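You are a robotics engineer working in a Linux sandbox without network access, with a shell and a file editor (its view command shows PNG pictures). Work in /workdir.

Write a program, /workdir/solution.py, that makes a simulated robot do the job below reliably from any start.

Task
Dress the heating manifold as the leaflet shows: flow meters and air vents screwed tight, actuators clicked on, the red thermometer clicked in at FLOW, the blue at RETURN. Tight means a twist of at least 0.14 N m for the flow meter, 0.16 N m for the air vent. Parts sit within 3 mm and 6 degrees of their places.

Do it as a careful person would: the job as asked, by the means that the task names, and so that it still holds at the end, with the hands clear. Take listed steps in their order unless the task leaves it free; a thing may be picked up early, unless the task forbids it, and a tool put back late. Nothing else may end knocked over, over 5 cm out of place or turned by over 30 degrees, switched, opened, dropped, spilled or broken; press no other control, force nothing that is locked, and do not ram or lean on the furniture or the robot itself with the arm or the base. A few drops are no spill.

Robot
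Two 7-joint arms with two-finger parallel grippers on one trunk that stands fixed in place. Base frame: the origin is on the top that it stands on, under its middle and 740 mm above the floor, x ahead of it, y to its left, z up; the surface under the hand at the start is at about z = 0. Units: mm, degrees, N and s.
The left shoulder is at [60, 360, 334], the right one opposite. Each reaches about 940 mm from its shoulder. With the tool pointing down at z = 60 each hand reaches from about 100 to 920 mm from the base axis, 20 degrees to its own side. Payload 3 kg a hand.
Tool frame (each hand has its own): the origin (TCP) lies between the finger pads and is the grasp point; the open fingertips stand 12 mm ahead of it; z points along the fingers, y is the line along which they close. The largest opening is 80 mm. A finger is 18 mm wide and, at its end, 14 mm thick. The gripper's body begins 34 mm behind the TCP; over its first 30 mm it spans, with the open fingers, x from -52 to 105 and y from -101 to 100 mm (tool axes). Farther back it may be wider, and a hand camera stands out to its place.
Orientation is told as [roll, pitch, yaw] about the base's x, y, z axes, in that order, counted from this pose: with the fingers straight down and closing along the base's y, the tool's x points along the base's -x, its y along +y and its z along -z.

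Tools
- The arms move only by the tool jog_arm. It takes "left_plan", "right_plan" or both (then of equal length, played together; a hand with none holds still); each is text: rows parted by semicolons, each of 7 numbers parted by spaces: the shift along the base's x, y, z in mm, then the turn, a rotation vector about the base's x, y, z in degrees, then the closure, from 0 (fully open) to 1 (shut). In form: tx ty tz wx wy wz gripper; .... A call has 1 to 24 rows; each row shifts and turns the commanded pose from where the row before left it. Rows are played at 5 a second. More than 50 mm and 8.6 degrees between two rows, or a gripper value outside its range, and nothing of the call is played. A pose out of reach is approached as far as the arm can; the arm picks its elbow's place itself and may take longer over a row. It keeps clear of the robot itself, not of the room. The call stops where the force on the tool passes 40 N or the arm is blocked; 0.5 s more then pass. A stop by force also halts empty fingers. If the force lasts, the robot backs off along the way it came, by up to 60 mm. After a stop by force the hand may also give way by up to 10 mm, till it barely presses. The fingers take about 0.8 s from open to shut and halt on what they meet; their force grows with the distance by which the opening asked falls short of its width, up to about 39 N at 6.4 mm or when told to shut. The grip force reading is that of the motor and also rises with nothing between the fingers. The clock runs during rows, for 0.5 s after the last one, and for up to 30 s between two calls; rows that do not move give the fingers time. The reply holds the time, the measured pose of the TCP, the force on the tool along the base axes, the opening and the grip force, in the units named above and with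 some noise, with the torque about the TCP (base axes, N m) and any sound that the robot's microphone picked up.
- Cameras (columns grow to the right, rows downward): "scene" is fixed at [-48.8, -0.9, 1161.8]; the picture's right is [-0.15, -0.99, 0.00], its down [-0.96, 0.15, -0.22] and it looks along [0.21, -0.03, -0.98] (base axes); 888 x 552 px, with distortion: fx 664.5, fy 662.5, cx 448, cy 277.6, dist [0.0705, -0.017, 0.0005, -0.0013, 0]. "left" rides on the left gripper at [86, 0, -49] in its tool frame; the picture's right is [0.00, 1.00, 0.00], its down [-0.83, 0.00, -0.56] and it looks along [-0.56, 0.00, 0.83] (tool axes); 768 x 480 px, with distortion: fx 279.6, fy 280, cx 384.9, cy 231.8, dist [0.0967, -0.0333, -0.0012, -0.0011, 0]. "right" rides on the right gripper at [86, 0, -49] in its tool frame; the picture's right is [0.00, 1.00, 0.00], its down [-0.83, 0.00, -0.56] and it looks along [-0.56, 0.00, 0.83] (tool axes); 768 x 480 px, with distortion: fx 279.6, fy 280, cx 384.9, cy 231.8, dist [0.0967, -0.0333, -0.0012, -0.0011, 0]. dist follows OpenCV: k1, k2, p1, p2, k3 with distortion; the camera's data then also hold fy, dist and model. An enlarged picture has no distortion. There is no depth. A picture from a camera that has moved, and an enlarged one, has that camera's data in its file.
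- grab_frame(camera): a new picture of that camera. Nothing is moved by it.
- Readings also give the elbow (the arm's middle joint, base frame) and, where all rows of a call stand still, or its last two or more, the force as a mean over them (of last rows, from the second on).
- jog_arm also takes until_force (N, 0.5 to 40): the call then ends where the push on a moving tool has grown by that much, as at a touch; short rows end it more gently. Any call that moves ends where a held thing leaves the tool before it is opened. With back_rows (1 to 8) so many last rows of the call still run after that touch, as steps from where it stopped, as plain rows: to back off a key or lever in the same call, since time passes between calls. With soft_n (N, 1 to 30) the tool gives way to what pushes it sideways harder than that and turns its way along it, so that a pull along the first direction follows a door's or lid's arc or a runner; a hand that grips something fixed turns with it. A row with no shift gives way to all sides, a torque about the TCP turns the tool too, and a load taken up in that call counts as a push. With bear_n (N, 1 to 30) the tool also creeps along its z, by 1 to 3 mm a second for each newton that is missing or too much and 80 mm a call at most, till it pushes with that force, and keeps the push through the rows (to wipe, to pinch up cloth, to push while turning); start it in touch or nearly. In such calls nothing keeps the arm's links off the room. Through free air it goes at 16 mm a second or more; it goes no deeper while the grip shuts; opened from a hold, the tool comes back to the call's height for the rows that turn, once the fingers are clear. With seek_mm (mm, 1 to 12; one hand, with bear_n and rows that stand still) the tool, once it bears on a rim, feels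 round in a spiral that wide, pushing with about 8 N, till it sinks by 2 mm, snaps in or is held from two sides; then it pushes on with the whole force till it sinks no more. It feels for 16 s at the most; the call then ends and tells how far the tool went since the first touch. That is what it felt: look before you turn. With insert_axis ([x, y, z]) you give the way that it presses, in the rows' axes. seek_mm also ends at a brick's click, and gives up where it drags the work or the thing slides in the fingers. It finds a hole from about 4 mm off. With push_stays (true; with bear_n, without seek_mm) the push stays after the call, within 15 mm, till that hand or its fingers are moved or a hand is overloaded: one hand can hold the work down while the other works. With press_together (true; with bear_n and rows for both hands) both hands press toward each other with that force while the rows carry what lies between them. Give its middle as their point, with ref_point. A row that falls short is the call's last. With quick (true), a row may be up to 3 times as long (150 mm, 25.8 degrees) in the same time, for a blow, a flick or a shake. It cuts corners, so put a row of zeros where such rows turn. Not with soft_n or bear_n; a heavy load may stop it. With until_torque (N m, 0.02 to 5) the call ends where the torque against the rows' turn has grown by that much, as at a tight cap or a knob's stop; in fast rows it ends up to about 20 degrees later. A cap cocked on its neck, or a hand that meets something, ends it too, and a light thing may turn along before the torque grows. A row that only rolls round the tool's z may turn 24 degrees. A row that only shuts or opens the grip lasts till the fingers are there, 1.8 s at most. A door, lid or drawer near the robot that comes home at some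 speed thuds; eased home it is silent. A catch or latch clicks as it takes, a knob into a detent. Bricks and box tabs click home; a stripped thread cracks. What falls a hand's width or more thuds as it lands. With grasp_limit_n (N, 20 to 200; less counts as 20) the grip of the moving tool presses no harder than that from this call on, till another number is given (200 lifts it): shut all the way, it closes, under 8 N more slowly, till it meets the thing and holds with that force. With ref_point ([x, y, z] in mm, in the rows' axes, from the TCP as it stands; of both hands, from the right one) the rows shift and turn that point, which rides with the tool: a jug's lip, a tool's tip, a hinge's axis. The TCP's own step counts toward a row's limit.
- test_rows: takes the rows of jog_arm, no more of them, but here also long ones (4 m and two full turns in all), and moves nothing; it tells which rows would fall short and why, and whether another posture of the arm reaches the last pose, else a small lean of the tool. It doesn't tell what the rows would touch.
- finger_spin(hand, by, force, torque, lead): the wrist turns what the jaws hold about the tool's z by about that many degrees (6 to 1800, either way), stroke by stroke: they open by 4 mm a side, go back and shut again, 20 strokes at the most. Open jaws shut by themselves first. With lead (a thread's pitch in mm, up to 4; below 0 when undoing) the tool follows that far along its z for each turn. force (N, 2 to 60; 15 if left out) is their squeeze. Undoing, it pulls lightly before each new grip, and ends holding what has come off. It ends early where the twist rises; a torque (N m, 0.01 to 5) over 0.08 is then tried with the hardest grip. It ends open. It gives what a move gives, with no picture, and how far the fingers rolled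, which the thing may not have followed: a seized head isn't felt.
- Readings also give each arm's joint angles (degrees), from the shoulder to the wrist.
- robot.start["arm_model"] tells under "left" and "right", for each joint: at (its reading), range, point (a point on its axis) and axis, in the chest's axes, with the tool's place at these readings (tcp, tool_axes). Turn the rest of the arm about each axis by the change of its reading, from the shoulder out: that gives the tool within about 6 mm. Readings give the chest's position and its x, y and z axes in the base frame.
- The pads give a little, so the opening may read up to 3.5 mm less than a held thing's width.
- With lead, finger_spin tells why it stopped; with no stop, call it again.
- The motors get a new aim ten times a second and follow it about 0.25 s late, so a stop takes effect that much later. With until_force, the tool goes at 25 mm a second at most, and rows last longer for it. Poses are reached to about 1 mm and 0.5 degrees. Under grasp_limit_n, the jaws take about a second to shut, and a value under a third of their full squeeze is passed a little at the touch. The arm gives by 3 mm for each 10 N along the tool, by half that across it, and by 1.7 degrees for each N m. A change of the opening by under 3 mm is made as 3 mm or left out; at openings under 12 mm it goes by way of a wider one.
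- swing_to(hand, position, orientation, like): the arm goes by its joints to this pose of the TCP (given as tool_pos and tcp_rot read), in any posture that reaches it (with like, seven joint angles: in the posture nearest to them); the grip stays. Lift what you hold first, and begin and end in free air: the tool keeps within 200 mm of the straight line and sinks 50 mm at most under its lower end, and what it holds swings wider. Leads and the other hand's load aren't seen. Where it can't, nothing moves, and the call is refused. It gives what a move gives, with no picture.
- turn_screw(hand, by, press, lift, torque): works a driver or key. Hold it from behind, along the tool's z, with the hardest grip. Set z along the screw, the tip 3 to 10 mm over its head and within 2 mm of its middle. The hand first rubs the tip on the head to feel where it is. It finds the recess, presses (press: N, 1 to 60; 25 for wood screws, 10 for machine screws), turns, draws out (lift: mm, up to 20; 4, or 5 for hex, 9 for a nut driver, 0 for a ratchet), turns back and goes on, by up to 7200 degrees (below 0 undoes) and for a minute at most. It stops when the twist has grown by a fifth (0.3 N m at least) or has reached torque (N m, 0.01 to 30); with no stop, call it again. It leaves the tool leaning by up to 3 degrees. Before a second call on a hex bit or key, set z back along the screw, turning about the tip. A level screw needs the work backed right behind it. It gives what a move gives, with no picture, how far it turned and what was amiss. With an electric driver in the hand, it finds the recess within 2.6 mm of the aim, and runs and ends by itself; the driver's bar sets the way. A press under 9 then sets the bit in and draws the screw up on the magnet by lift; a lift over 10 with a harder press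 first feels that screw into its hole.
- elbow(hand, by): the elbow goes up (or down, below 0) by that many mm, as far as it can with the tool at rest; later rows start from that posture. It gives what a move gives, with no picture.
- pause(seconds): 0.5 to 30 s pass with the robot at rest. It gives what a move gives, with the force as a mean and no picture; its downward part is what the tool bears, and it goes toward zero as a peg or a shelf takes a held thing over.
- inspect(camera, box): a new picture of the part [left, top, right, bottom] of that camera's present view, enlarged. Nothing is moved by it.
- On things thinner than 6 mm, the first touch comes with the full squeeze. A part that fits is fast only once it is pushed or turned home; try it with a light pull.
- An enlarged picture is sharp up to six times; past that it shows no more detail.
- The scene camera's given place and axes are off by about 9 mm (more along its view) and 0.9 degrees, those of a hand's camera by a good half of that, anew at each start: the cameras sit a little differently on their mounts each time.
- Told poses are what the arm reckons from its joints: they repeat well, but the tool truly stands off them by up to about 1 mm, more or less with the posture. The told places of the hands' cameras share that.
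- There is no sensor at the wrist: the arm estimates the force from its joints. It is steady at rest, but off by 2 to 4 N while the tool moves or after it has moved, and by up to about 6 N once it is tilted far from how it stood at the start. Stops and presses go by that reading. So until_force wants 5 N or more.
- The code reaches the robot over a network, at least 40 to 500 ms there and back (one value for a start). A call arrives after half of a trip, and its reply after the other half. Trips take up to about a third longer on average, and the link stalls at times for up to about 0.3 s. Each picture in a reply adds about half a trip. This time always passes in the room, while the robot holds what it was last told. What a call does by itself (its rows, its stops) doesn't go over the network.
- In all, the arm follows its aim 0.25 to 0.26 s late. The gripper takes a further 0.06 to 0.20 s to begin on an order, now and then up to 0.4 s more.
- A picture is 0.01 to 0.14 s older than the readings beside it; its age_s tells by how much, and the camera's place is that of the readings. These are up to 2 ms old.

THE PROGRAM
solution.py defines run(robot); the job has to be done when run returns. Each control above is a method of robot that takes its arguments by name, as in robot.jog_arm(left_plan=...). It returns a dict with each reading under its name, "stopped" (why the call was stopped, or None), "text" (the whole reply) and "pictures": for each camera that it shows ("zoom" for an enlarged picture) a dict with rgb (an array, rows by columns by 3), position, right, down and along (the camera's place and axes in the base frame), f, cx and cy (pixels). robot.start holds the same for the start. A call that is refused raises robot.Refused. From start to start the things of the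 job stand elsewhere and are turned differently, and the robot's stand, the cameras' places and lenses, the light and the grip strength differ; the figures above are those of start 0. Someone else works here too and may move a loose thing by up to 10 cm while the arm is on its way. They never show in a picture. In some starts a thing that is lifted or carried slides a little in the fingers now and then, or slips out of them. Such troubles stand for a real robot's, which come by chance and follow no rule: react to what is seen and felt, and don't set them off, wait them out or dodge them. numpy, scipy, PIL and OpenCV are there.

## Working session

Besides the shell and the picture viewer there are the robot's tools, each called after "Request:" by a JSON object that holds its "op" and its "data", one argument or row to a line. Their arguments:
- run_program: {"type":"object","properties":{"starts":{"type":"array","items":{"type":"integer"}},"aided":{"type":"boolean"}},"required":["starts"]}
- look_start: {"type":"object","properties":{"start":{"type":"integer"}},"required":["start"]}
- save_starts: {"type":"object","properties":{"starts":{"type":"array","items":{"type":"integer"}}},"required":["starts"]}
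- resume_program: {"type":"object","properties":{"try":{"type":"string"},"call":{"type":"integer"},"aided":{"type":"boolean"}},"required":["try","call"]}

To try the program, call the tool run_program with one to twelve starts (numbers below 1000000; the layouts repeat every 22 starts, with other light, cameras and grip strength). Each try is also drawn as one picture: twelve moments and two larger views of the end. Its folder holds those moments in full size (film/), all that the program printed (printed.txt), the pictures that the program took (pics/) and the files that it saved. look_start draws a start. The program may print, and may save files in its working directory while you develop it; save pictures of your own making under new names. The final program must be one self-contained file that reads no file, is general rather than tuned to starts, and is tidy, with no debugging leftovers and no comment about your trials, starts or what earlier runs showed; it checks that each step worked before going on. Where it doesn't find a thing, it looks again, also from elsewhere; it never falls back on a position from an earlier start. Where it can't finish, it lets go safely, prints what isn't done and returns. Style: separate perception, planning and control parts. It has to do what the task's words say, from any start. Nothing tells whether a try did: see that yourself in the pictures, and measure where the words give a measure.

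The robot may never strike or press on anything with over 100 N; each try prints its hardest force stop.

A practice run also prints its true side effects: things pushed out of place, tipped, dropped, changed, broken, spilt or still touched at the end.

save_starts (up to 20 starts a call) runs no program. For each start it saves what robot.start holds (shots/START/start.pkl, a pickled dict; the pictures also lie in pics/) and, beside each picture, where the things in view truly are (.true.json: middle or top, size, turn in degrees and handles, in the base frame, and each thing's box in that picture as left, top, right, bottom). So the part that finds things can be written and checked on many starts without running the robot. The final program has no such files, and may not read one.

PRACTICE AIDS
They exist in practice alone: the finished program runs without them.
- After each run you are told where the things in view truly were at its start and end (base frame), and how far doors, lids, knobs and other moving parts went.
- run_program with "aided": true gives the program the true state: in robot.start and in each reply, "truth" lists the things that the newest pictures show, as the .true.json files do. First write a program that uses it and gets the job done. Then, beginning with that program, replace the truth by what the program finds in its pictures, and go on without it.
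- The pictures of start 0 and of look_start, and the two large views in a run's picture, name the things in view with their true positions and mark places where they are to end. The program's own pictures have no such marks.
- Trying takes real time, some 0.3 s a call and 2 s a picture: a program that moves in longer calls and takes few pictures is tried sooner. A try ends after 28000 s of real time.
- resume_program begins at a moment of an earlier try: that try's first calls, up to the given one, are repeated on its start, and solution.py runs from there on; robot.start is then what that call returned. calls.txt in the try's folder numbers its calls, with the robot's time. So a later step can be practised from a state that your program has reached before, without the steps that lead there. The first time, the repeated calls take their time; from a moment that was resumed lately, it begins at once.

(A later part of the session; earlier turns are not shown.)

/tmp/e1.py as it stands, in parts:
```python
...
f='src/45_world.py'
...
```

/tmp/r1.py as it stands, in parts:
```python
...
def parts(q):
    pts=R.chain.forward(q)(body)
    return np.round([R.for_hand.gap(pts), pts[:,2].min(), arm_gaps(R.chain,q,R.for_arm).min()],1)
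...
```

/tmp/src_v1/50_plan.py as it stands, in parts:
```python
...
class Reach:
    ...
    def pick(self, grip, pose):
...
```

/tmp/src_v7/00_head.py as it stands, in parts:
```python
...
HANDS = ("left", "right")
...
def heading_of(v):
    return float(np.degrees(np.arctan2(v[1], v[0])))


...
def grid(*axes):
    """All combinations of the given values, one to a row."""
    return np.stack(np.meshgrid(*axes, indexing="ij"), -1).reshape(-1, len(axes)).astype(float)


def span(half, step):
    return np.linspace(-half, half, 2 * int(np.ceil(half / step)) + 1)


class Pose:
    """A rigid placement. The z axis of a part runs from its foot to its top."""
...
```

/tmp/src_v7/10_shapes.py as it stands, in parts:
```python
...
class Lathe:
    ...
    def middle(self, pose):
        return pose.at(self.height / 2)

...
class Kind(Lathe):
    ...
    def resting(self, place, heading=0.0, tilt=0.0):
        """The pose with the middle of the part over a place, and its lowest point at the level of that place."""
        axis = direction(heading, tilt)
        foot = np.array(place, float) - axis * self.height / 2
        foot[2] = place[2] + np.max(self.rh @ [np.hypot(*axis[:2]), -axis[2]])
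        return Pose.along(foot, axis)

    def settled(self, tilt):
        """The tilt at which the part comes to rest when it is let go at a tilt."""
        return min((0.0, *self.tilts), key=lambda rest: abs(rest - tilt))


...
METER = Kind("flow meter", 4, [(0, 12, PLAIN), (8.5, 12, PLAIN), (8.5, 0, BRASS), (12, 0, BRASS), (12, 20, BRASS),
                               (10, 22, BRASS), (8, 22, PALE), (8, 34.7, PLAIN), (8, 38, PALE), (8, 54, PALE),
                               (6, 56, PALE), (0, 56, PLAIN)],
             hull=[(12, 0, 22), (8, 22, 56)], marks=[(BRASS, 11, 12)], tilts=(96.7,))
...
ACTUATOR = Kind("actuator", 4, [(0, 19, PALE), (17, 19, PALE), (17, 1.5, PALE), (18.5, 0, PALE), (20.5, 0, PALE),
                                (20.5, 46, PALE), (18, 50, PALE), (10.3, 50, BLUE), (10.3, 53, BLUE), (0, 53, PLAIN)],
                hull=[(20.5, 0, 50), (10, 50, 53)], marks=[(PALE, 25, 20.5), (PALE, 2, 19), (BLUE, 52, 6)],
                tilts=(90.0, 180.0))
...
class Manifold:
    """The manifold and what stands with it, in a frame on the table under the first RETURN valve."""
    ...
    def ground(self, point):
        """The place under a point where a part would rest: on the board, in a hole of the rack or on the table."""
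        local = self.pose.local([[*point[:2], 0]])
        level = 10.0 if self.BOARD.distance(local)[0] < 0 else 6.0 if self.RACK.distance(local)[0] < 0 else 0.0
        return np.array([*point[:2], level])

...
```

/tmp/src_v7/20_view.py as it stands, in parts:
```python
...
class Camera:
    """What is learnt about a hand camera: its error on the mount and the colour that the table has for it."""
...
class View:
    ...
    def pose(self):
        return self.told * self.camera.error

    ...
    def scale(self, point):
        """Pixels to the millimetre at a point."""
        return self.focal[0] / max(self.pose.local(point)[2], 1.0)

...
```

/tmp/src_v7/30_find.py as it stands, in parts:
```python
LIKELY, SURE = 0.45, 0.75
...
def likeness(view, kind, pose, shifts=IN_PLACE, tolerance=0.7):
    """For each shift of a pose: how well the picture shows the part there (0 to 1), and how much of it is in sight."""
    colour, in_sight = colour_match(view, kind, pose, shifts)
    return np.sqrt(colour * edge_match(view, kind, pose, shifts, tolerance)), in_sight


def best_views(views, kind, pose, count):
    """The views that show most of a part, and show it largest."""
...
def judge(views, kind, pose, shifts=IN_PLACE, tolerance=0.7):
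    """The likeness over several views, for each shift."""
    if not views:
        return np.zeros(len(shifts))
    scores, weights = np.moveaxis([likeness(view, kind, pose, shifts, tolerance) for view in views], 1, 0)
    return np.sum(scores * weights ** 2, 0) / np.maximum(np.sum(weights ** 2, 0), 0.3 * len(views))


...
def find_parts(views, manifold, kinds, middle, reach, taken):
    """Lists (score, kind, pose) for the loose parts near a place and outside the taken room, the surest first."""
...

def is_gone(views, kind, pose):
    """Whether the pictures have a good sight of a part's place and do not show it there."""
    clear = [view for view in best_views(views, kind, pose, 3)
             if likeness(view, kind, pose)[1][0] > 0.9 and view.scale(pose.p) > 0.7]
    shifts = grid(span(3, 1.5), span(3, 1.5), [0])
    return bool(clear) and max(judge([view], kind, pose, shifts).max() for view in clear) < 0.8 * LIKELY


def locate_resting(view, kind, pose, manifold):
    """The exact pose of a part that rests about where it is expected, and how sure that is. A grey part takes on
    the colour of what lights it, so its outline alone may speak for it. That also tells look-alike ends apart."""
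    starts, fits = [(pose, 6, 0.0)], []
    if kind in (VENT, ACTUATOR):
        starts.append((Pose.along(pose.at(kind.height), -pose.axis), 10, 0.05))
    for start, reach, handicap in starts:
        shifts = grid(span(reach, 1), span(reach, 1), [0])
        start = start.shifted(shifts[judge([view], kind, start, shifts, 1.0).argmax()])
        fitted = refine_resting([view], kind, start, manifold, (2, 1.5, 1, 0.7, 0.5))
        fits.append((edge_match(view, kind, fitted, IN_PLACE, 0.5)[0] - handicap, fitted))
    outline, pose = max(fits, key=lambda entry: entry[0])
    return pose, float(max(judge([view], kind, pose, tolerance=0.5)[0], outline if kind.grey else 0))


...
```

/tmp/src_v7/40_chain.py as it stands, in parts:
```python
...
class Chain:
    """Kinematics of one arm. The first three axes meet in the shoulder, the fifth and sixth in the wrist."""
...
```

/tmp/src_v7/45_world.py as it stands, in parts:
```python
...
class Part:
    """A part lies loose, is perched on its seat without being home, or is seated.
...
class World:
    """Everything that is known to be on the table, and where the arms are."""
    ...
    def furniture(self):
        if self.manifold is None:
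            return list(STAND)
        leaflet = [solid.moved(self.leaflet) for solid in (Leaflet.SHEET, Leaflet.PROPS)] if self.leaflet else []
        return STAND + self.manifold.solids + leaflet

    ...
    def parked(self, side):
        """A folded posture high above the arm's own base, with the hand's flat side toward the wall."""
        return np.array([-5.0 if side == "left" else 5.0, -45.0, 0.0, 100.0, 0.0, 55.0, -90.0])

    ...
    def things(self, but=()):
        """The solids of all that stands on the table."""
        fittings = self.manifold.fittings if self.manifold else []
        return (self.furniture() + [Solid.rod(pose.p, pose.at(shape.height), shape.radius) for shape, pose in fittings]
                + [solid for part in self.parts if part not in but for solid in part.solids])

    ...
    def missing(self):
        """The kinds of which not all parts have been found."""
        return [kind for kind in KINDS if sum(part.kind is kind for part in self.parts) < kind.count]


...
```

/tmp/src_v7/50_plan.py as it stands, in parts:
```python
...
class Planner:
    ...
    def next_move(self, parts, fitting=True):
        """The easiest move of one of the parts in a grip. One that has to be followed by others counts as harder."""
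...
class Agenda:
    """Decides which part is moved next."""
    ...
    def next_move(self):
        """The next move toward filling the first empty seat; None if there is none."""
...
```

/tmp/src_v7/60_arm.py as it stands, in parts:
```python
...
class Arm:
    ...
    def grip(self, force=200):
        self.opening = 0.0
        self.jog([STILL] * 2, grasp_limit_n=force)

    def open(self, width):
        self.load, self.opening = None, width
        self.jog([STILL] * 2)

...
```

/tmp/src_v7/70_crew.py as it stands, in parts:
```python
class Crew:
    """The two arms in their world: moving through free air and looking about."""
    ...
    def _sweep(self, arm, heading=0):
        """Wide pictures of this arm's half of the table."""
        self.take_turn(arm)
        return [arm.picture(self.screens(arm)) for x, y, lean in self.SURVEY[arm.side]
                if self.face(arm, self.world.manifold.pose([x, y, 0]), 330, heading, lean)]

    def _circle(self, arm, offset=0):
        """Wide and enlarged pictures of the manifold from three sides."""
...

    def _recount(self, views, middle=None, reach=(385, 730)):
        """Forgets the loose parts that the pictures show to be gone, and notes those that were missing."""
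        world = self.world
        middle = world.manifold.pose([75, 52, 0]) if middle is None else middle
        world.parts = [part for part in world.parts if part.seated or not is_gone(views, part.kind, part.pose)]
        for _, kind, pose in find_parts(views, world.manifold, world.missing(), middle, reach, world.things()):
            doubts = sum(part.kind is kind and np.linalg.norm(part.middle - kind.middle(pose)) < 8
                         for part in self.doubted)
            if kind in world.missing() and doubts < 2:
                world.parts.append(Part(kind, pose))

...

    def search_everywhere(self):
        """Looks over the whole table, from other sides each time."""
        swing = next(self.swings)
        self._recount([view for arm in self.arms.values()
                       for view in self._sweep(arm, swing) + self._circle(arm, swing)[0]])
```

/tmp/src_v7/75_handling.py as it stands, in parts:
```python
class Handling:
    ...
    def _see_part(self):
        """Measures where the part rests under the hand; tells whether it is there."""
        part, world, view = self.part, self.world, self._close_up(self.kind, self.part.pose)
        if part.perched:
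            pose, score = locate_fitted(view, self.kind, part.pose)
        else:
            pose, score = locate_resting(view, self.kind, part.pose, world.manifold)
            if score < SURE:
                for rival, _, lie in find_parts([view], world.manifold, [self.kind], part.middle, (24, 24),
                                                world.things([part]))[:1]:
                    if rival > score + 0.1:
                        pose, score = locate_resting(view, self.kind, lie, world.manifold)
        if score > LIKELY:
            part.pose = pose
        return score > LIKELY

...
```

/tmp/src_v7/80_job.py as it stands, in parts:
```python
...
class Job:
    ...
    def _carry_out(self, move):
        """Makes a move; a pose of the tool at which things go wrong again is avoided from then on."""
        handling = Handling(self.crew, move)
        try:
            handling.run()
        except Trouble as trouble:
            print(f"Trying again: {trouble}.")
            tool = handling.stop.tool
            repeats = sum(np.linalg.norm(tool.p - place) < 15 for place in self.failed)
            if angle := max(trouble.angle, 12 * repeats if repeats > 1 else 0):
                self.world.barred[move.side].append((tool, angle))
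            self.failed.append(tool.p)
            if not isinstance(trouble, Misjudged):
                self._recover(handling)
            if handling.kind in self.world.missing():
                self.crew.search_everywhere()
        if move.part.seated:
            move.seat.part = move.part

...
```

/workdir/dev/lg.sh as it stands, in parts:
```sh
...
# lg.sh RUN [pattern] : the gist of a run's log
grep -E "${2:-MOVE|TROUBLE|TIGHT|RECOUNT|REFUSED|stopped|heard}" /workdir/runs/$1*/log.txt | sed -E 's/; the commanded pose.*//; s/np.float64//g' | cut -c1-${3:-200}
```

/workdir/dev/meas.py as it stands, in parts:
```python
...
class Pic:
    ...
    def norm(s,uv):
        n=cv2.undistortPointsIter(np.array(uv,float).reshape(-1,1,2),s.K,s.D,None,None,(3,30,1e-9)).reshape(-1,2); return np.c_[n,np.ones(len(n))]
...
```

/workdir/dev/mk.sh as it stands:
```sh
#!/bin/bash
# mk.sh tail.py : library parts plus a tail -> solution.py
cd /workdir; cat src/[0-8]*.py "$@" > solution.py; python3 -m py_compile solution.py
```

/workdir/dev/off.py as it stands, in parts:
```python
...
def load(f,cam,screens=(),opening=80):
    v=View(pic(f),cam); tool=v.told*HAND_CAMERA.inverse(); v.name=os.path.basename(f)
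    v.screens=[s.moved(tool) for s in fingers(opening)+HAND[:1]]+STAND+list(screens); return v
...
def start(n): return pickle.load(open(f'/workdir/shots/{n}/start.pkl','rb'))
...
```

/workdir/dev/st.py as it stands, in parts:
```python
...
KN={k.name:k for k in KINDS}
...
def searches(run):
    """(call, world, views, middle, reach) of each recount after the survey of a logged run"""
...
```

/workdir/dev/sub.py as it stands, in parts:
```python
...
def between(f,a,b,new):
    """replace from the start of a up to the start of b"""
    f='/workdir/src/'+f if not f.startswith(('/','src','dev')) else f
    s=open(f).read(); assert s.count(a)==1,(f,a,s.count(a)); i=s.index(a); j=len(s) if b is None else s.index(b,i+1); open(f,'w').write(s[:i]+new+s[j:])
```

View /workdir/v/m.png

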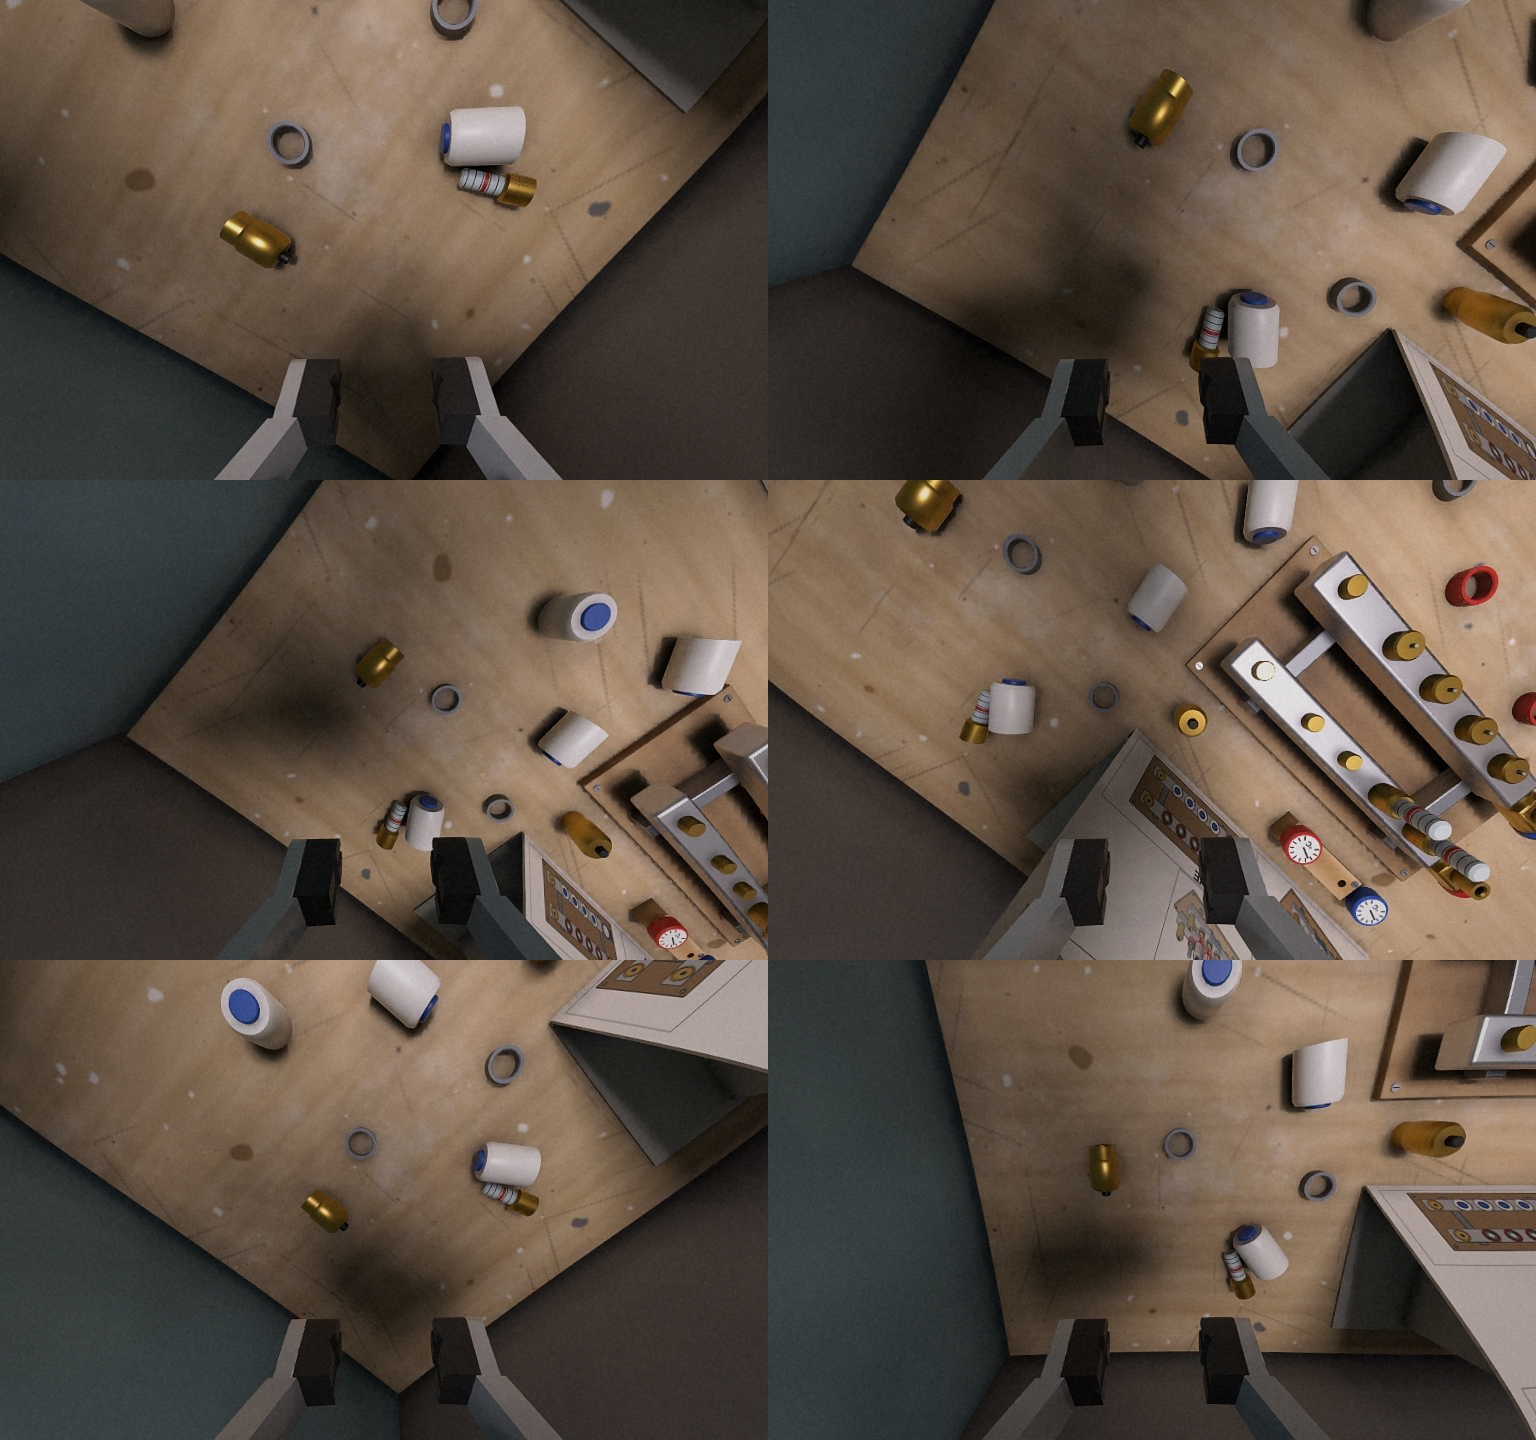

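```bash
cd /workdir && export OMP_NUM_THREADS=1 OPENBLAS_NUM_THREADS=1 && sleep 20; while [ ! -f /tmp/w125.pkl ] && pgrep -f b1.py >/dev/null; do sleep 2; done; cat /tmp/b1.out; cat > /tmp/b0.py <<'E'
exec(open('/workdir/dev/st.py').read())
d='/workdir/runs/073_start125'
fs=sorted((f for f in glob.glob(d+'/pics/*.png') if '/000_' not in f),key=lambda f:int(os.path.basename(f).split('_')[0]))
num=lambda f:int(os.path.basename(f).split('_')[0])
def world():
    D=pickle.load(open('/tmp/w125.pkl','rb'))
    s=start(125%22); w=World({h:Chain(s['arm_model'][h],Pose(s['chest position'],np.transpose(s['chest axes']))) for h in HANDS})
    C={}
    for h,e in D['C'].items(): c=C[h]=Camera(); c.error=Pose(*e[:2]); c.table=e[2]
    w.manifold=Manifold(Pose(*D['M'])); w.leaflet=Pose(*D['L']); w.surveyed=True; w.joints={h:w.parked(h) for h in HANDS}
    A=Agenda(w)
    for sc,n,p,R in D['F']:
        if KN[n] is not METER and KN[n] in w.missing(): w.parts.append(Part(KN[n],Pose(p,R)))
    for s in A.seats[:3]: s.part=Part(METER,s.pose,True); w.parts.append(s.part)
    return w,A,C
def views(w,C,a,b): return [load(f,C[f[:-4].split('_')[-1]],w.furniture(),60) for f in fs if a<=num(f)<=b and 'zoom' not in f]
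E
cat > /tmp/b2.py <<'E'
exec(open('/tmp/b0.py').read())
w,A,C=world()
act=min(w.parts,key=lambda p:np.linalg.norm(p.middle[:2]-[581,-334])); print(act.kind.name,act.middle,act.pose.axis)
for a,b in ((289,293),(301,348),(445,492),(496,543),(547,594)):
    V=views(w,C,a,b); print('---',a,b,'gone',is_gone(V,act.kind,act.pose),[(v.name,'%.2f %.2f %.2f'%(judge([v],act.kind,act.pose,grid(span(3,1.5),span(3,1.5),[0])).max(),likeness(v,act.kind,act.pose)[1][0],v.scale(act.pose.p))) for v in best_views(V,act.kind,act.pose,3)])
    for tag,T in (('with',w.things()),('without',w.things([act]))):
        print(tag,[('%.2f'%sc,k.name,k.middle(p),p.axis) for sc,k,p in find_parts(V,w.manifold,[METER]+([ACTUATOR] if tag=='without' else []),np.array([600,-340,0]),(60,60),T)])
E
python3 /tmp/b2.py
```

```text
[284.26  35.11   0.  ]
[284.11  36.78   0.  ]
0.94 locking collar [169.12 243.55   8.  ] [0. 0. 1.]
0.91 red thermometer [463.78   8.03  22.  ] [-0. -0.  1.]
0.91 locking collar [169.67 -76.93   8.  ] [0. 0. 1.]
0.91 locking collar [188.5   75.54   8.  ] [ 0. -0.  1.]
0.91 adapter ring [ 453.88 -413.      5.5 ] [-0.  0.  1.]
0.91 locking collar [209.58 350.64   8.  ] [-0.  0.  1.]
0.89 adapter ring [ 501.97 -261.83    5.5 ] [-0. -0.  1.]
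0.88 air vent [ 450.15 -181.49   27.  ] [0. 0. 1.]
0.88 blue thermometer [463.21 124.99  16.  ] [-0. -0.  1.]
0.86 adapter ring [ 124.81 -165.22    5.5 ] [-0. -0.  1.]
0.85 adapter ring [ 133.88 -242.45    5.5 ] [0. 0. 1.]
0.81 flow meter [413.68 196.22  28.  ] [0. 0. 1.]
0.80 actuator [ 319.53 -393.61   26.5 ] [-0.  0.  1.]
0.78 actuator [ 264.33 -270.87   20.5 ] [0.74 0.67 0.  ]
0.77 actuator [ 580.84 -331.87   20.5 ] [-0.81 -0.59  0.  ]
0.76 actuator [ 393.18 -289.36   20.5 ] [0.99 0.16 0.  ]
0.76 flow meter [339.06 213.84  10.98] [ 0.97 -0.2  -0.12]
0.76 flow meter [372.91 303.01  10.98] [-0.8   0.59 -0.12]
0.76 flow meter [231.65 204.91  10.98] [-0.97 -0.19 -0.12]
0.73 air vent [443.36 -58.94  16.  ] [0.17 0.98 0.  ]
actuator [ 580.84 -331.87   20.5 ] [-0.81 -0.59  0.  ]
--- 289 293 gone False [('289_right.png', '0.48 1.00 1.27'), ('293_right.png', '0.38 0.87 1.09')]
with []
without [('0.77', 'flow meter', array([ 609.11, -341.23,   10.98]), array([-0.93, -0.36, -0.12])), ('0.72', 'actuator', array([ 572.55, -323.9 ,   20.5 ]), array([-0.84, -0.54,  0.  ]))]
--- 301 348 gone False [('336_right.png', '0.51 1.00 0.91'), ('326_right.png', '0.44 1.00 0.79'), ('333_right.png', '0.53 1.00 0.89')]
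with []
without [('0.70', 'actuator', array([ 572.34, -323.62,   20.5 ]), array([-0.82, -0.57,  0.  ])), ('0.63', 'flow meter', array([ 609.27, -341.25,   10.98]), array([-0.92, -0.37, -0.12]))]
--- 445 492 gone False [('470_right.png', '0.41 1.00 0.94'), ('480_right.png', '0.54 1.00 0.82'), ('465_left.png', '0.60 0.95 0.89')]
with []
without [('0.69', 'actuator', array([ 575.34, -320.64,   20.5 ]), array([0.86, 0.51, 0.  ])), ('0.61', 'flow meter', array([ 607.83, -339.39,   10.98]), array([-0.95, -0.28, -0.12]))]
--- 496 543 gone False [('522_right.png', '0.45 1.00 0.84'), ('531_right.png', '0.54 0.88 0.85'), ('508_left.png', '0.56 0.79 0.71')]
with [('0.53', 'flow meter', array([ 609.6 , -343.08,   10.98]), array([-0.88, -0.45, -0.12]))]
without [('0.73', 'actuator', array([ 572.4 , -323.93,   20.5 ]), array([-0.81, -0.59,  0.  ])), ('0.53', 'flow meter', array([ 609.6 , -343.08,   10.98]), array([-0.88, -0.45, -0.12]))]
--- 547 594 gone False [('582_right.png', '0.52 1.00 0.91'), ('573_right.png', '0.45 1.00 0.79'), ('579_right.png', '0.51 1.00 0.89')]
with []
without [('0.71', 'actuator', array([ 572.59, -323.72,   20.5 ]), array([-0.82, -0.58,  0.  ])), ('0.62', 'flow meter', array([ 609.17, -341.26,   10.98]), array([-0.92, -0.37, -0.12]))]
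```

```bash
cd /workdir && export OMP_NUM_THREADS=1 OPENBLAS_NUM_THREADS=1 && python3 - <<'E'
import sys; sys.path.insert(0,'dev'); from sub import *
between('src/30_find.py','def is_gone','def locate_resting','''def best_sight(views, kind, pose):
    """How well the pictures with a good sight of a part's place show it there; None if there are no such pictures."""
    clear = [view for view in best_views(views, kind, pose, 3)
             if likeness(view, kind, pose)[1][0] > 0.9 and view.scale(pose.p) > 0.7]
    shifts = grid(span(3, 1.5), span(3, 1.5), [0])
    return max((judge([view], kind, pose, shifts).max() for view in clear), default=None)


def better_lie(views, manifold, kind, pose, score, taken):
    """A pose near a doubtful one in which the pictures show a resting part clearly better; None if there is none."""
    rivals = find_parts(views, manifold, [kind], kind.middle(pose), (24, 24), taken) if score < SURE else []
    return next((lie for rival, _, lie in rivals if rival > score + 0.1), None)


''')
sub('src/75_handling.py','''            if score < SURE:
                for rival, _, lie in find_parts([view], world.manifold, [self.kind], part.middle, (24, 24),
                                                world.things([part]))[:1]:
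                    if rival > score + 0.1:
                        pose, score = locate_resting(view, self.kind, lie, world.manifold)
''','''            if lie := better_lie([view], world.manifold, self.kind, part.pose, score, world.things([part])):
                pose, score = locate_resting(view, self.kind, lie, world.manifold)
''')
sub('src/70_crew.py','''    def _recount(self, views, middle=None, reach=(385, 730)):
        """Forgets the loose parts that the pictures show to be gone, and notes those that were missing."""
        world = self.world
        middle = world.manifold.pose([75, 52, 0]) if middle is None else middle
        world.parts = [part for part in world.parts if part.seated or not is_gone(views, part.kind, part.pose)]
''','''    def _review(self, views):
        """Forgets the loose parts that the pictures show to be gone, and follows those that have been nudged."""
        world = self.world
        sights = {part: best_sight(views, part.kind, part.pose) for part in world.parts if not part.seated}
        sights = {part: score for part, score in sights.items() if score is not None}
        world.parts = [part for part in world.parts if sights.get(part, 1.0) >= 0.8 * LIKELY]
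        for part, score in sights.items():
            if part in world.parts and not part.perched:
                lie = better_lie(views, world.manifold, part.kind, part.pose, score, world.things([part]))
                part.pose = lie or part.pose

    def _recount(self, views, middle=None, reach=(385, 730)):
        """Brings the known parts up to date with the pictures, and notes those that were missing."""
        world = self.world
        middle = world.manifold.pose([75, 52, 0]) if middle is None else middle
        self._review(views)
''')
E
grep -n "is_gone" -r src dev/*.py; cat > /tmp/b3.py <<'E'
exec(open('/tmp/b0.py').read())
from multiprocessing import Pool
def show(m):
    return None if m is None else f'{m.part.kind.name} {m.side} {m.grip} {m.part.middle} -> {m.part.kind.middle(m.goal)} cost {m.pick.cost:.1f} {m.put.cost:.1f} seat {m.seat and m.seat.name}'
def one(job):
    a,b,mid=job; w,A,C=world(); c=Crew.__new__(Crew); c.world=w; c.doubted=[]; old={p:p.pose for p in w.parts}; t=time.time(); V=views(w,C,a,b)
    c._review(V); o=[f'--- {a} review {time.time()-t:.0f}s']
    c._recount(V,np.array([600,-340,0]),(170,170))
    for p in w.parts:
        if old.get(p) is not p.pose: o.append(f'  {p.kind.name} {p.middle} {p.pose.axis} '+('NEW' if p not in old else f'was {p.kind.middle(old[p])} {old[p].axis}'))
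    o+=[f'  gone {p.kind.name} {p.middle}' for p in old if p not in w.parts]
    if mid:
        for i in range(4):
            t=time.time(); m=A.next_move(); o.append(f'  {time.time()-t:.0f}s '+str(show(m)))
            if m is None or m.seat: break
            k=m.part.kind; m.part.pose=k.resting(w.manifold.ground(k.middle(m.goal)),heading_of(m.goal.axis),k.settled(m.grip.release))
    return '\n'.join(o)
cv2.setNumThreads(1)
with Pool(2) as P:
    for o in P.imap(one,[(289,293,1),(445,492,0),(496,543,0),(547,594,0)]): print(o,flush=True)
E
python3 /tmp/b3.py | sed 's/np.float64//g'
```

```text
--- 289 review 6s
  actuator [ 572.64 -323.76   20.5 ] [-0.81 -0.58  0.  ] was [ 580.84 -331.87   20.5 ] [-0.81 -0.59  0.  ]
  flow meter [ 609.12 -341.23   10.98] [-0.93 -0.36 -0.12] NEW
  5s air vent left Pinch(width=54, length=56, release=90, along=0.0, above=(9.0), aside=(0.0), skew=(24.0), roll=(0.0), risk=0.8) [443.36 -58.94  16.  ] -> [480. 350.  16.] cost 1.3 0.2 seat None
  4s flow meter right Grip(width=24, height=11, tilt=(90.0), ahead=(1.6110020979209345), release=96.7, skew=(-20.0), roll=(0.0), risk=0) [ 609.12 -341.23   10.98] -> [ 580.   -500.     10.98] cost 0.3 0.2 seat None
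  1s flow meter right Grip(width=16, height=42, tilt=(72.0), ahead=(7.607647776016368), release=0, skew=(0.0), roll=(0.0), risk=0.0) [ 580.   -500.     10.98] -> [ 530. -500.   28.] cost 0.8 0.6 seat None
  1s flow meter right Grip(width=16, height=44, tilt=0.0, ahead=0.0, release=0.0, skew=0.0, roll=0.0, risk=0.0) [ 530. -500.   28.] -> [ 374.21 -113.15   94.5 ] cost 0.0 0.0 seat flow meter 4
--- 445 review 9s
  actuator [ 574.48 -320.58   20.5 ] [0.85 0.53 0.  ] was [ 580.84 -331.87   20.5 ] [-0.81 -0.59  0.  ]
  air vent [ 480.44 -493.55   16.  ] [1.   0.02 0.  ] NEW
  flow meter [ 608.63 -340.99   10.98] [-0.93 -0.35 -0.12] NEW
  gone air vent [443.36 -58.94  16.  ]
--- 496 review 9s
  actuator [ 572.38 -323.9    20.5 ] [-0.81 -0.59  0.  ] was [ 580.84 -331.87   20.5 ] [-0.81 -0.59  0.  ]
  air vent [ 480.39 -494.02   16.  ] [1.   0.02 0.  ] NEW
  flow meter [ 609.03 -341.41   10.98] [-0.93 -0.35 -0.12] NEW
  gone air vent [443.36 -58.94  16.  ]
--- 547 review 9s
  actuator [ 572.81 -323.64   20.5 ] [-0.82 -0.58  0.  ] was [ 580.84 -331.87   20.5 ] [-0.81 -0.59  0.  ]
  air vent [ 480.54 -493.56   16.  ] [1.   0.02 0.  ] NEW
  flow meter [ 609.15 -341.27   10.98] [-0.92 -0.37 -0.12] NEW
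  gone air vent [443.36 -58.94  16.  ]
```

```bash
cd /workdir && export OMP_NUM_THREADS=1 OPENBLAS_NUM_THREADS=1 && python3 - <<'E'
import sys; sys.path.insert(0,'dev'); from sub import *
between('src/70_crew.py','    def search_everywhere',None,'''    def search_everywhere(self, afresh=False):
        """Looks over the whole table, from other sides each time. Afresh, all loose parts are found anew."""
        swing = next(self.swings)
        views = [view for arm in self.arms.values() for view in self._sweep(arm, swing) + self._circle(arm, swing)[0]]
        if afresh:
            self.world.parts = [part for part in self.world.parts if part.seated or part.perched]
        self._recount(views)


''')
sub('src/80_job.py','''                self.crew.search_everywhere()
            else:''','''                self.crew.search_everywhere(afresh=searches == 3)
            else:''')
E
tail -12 src/70_crew.py; cat > /tmp/b4.py <<'E'
exec(open('/workdir/dev/st.py').read())
from multiprocessing import Pool
def one(run):
    o=[]
    for hi,w,V in searches(run):
        if time.time()>END: break
        c=Crew.__new__(Crew); c.world=w; c.doubted=[]; old={p:p.pose for p in w.parts}; t=time.time(); n=sum(not p.seated for p in w.parts)
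        c._review(V); o.append(f'{run} {hi} views {len(V)} loose {n} {time.time()-t:.0f}s gone {len(old)-len(w.parts)}')
        for p in w.parts:
            if old[p] is not p.pose: o.append(f'      {p.kind.name} {p.middle} {p.pose.axis} was {p.kind.middle(old[p])} {old[p].axis}')
    return '\n'.join(o)
cv2.setNumThreads(1); END=time.time()+150
with Pool(2) as P:
    for o in P.imap_unordered(one,sorted((os.path.basename(d) for a in ('069','070','071') for d in glob.glob('/workdir/runs/'+a+'*')),reverse=True)): print(o,flush=True)
E
timeout 200 python3 /tmp/b4.py
```

```text
                self._recount(views, point, (170, 170))
                return

    def search_everywhere(self, afresh=False):
        """Looks over the whole table, from other sides each time. Afresh, all loose parts are found anew."""
        swing = next(self.swings)
        views = [view for arm in self.arms.values() for view in self._sweep(arm, swing) + self._circle(arm, swing)[0]]
        if afresh:
            self.world.parts = [part for part in self.world.parts if part.seated or part.perched]
        self._recount(views)


071_start115 589 views 2 loose 14 0s gone 1

071_start112 92 views 2 loose 20 0s gone 1
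071_start116 219 views 2 loose 18 1s gone 0
      flow meter [346.2  119.15  10.98] [ 0.14 -0.98 -0.12] was [346.39 113.96  10.98] [ 0.16 -0.98 -0.12]
071_start116 258 views 2 loose 18 0s gone 1
071_start116 289 views 2 loose 18 0s gone 1
071_start116 332 views 2 loose 18 1s gone 0
      flow meter [486.12 194.41  10.98] [ 0.99  0.02 -0.12] was [480.59 197.36  10.98] [ 0.99  0.03 -0.12]
071_start116 441 views 2 loose 17 0s gone 1
071_start116 492 views 14 loose 17 2s gone 1
071_start116 760 views 1 loose 12 0s gone 1
071_start116 944 views 2 loose 6 0s gone 0
071_start116 1157 views 2 loose 1 0s gone 1
070_start109 359 views 2 loose 17 0s gone 1
070_start109 381 views 2 loose 17 0s gone 1
071_start110 74 views 2 loose 20 0s gone 1
071_start110 357 views 2 loose 17 1s gone 0
      flow meter [339.34 249.05  10.98] [ 0.99  0.04 -0.12] was [332.19 248.55  10.98] [ 0.99  0.08 -0.12]
071_start110 443 views 2 loose 16 2s gone 1
071_start110 462 views 2 loose 16 3s gone 0
      air vent [ 489.75 -121.56   27.  ] [-0. -0.  1.] was [ 495.68 -121.79   27.  ] [0. 0. 1.]
071_start110 1010 views 2 loose 2 0s gone 1
071_start110 1060 views 14 loose 2 2s gone 1
071_start110 1156 views 14 loose 2 2s gone 1
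071_start110 1206 views 14 loose 2 2s gone 1
071_start110 1257 views 14 loose 2 2s gone 1
070_start108 192 views 2 loose 19 0s gone 0
070_start108 548 views 2 loose 15 3s gone 0
      air vent [327.33 148.77  27.  ] [ 0. -0. -1.] was [327.96 138.77  27.  ] [-0.  0.  1.]
070_start108 578 views 2 loose 15 3s gone 0
      air vent [326.22 148.55  27.  ] [ 0. -0. -1.] was [328.01 140.15  27.  ] [-0. -0.  1.]
070_start108 608 views 2 loose 15 3s gone 0
      air vent [326.61 149.16  27.  ] [ 0. -0. -1.] was [328.05 139.85  27.  ] [ 0. -0.  1.]
070_start108 792 views 1 loose 15 1s gone 0
070_start108 804 views 2 loose 15 0s gone 1
070_start108 857 views 14 loose 15 2s gone 1
070_start108 878 views 2 loose 15 0s gone 0


070_start107 115 views 2 loose 19 1s gone 2
070_start107 166 views 14 loose 19 4s gone 2
070_start107 184 views 2 loose 19 1s gone 1
070_start107 281 views 2 loose 18 0s gone 1
070_start107 480 views 2 loose 16 8s gone 1
069_start98 163 views 2 loose 19 10s gone 1
069_start98 341 views 2 loose 17 0s gone 1
069_start98 925 views 2 loose 1 0s gone 1

069_start102 492 views 2 loose 14 0s gone 1
069_start100 444 views 2 loose 15 0s gone 1
069_start104 296 views 2 loose 17 13s gone 1
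069_start104 915 views 2 loose 2 0s gone 0
```

```bash
cd /workdir && python3 - <<'E'
import glob
fs=sorted(glob.glob('src/[0-8]*.py'))
for f in fs:
    t=open(f).read().strip('\n')
    open(f,'w').write(t+('\n' if f==fs[-1] else '\n\n\n'))
E
dev/mk.sh && diff /tmp/solution_clean_v7.py solution.py; awk 'length>120' solution.py | wc -l; cp solution.py /tmp/solution_clean_v8.py
```

```text
815,816c815,816
< def is_gone(views, kind, pose):
<     """Whether the pictures have a good sight of a part's place and do not show it there."""
---
> def best_sight(views, kind, pose):
>     """How well the pictures with a good sight of a part's place show it there; None if there are no such pictures."""
820c820,826
<     return bool(clear) and max(judge([view], kind, pose, shifts).max() for view in clear) < 0.8 * LIKELY
---
>     return max((judge([view], kind, pose, shifts).max() for view in clear), default=None)
> 
> 
> def better_lie(views, manifold, kind, pose, score, taken):
>     """A pose near a doubtful one in which the pictures show a resting part clearly better; None if there is none."""
>     rivals = find_parts(views, manifold, [kind], kind.middle(pose), (24, 24), taken) if score < SURE else []
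>     return next((lie for rival, _, lie in rivals if rival > score + 0.1), None)
2081a2088,2098
>     def _review(self, views):
>         """Forgets the loose parts that the pictures show to be gone, and follows those that have been nudged."""
>         world = self.world
>         sights = {part: best_sight(views, part.kind, part.pose) for part in world.parts if not part.seated}
>         sights = {part: score for part, score in sights.items() if score is not None}
>         world.parts = [part for part in world.parts if sights.get(part, 1.0) >= 0.8 * LIKELY]
>         for part, score in sights.items():
>             if part in world.parts and not part.perched:
>                 lie = better_lie(views, world.manifold, part.kind, part.pose, score, world.things([part]))
>                 part.pose = lie or part.pose
> 
2083c2100
<         """Forgets the loose parts that the pictures show to be gone, and notes those that were missing."""
---
>         """Brings the known parts up to date with the pictures, and notes those that were missing."""
2086c2103
<         world.parts = [part for part in world.parts if part.seated or not is_gone(views, part.kind, part.pose)]
---
>         self._review(views)
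2109,2110c2126,2127
<     def search_everywhere(self):
<         """Looks over the whole table, from other sides each time."""
---
>     def search_everywhere(self, afresh=False):
>         """Looks over the whole table, from other sides each time. Afresh, all loose parts are found anew."""
2112,2113c2129,2132
<         self._recount([view for arm in self.arms.values()
<                        for view in self._sweep(arm, swing) + self._circle(arm, swing)[0]])
---
>         views = [view for arm in self.arms.values() for view in self._sweep(arm, swing) + self._circle(arm, swing)[0]]
>         if afresh:
>             self.world.parts = [part for part in self.world.parts if part.seated or part.perched]
>         self._recount(views)
2199,2203c2218,2219
<             if score < SURE:
<                 for rival, _, lie in find_parts([view], world.manifold, [self.kind], part.middle, (24, 24),
<                                                 world.things([part]))[:1]:
<                     if rival > score + 0.1:
<                         pose, score = locate_resting(view, self.kind, lie, world.manifold)
---
>             if lie := better_lie([view], world.manifold, self.kind, part.pose, score, world.things([part])):
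>                 pose, score = locate_resting(view, self.kind, lie, world.manifold)
2482c2498
<                 self.crew.search_everywhere()
---
>                 self.crew.search_everywhere(afresh=searches == 3)
0
```

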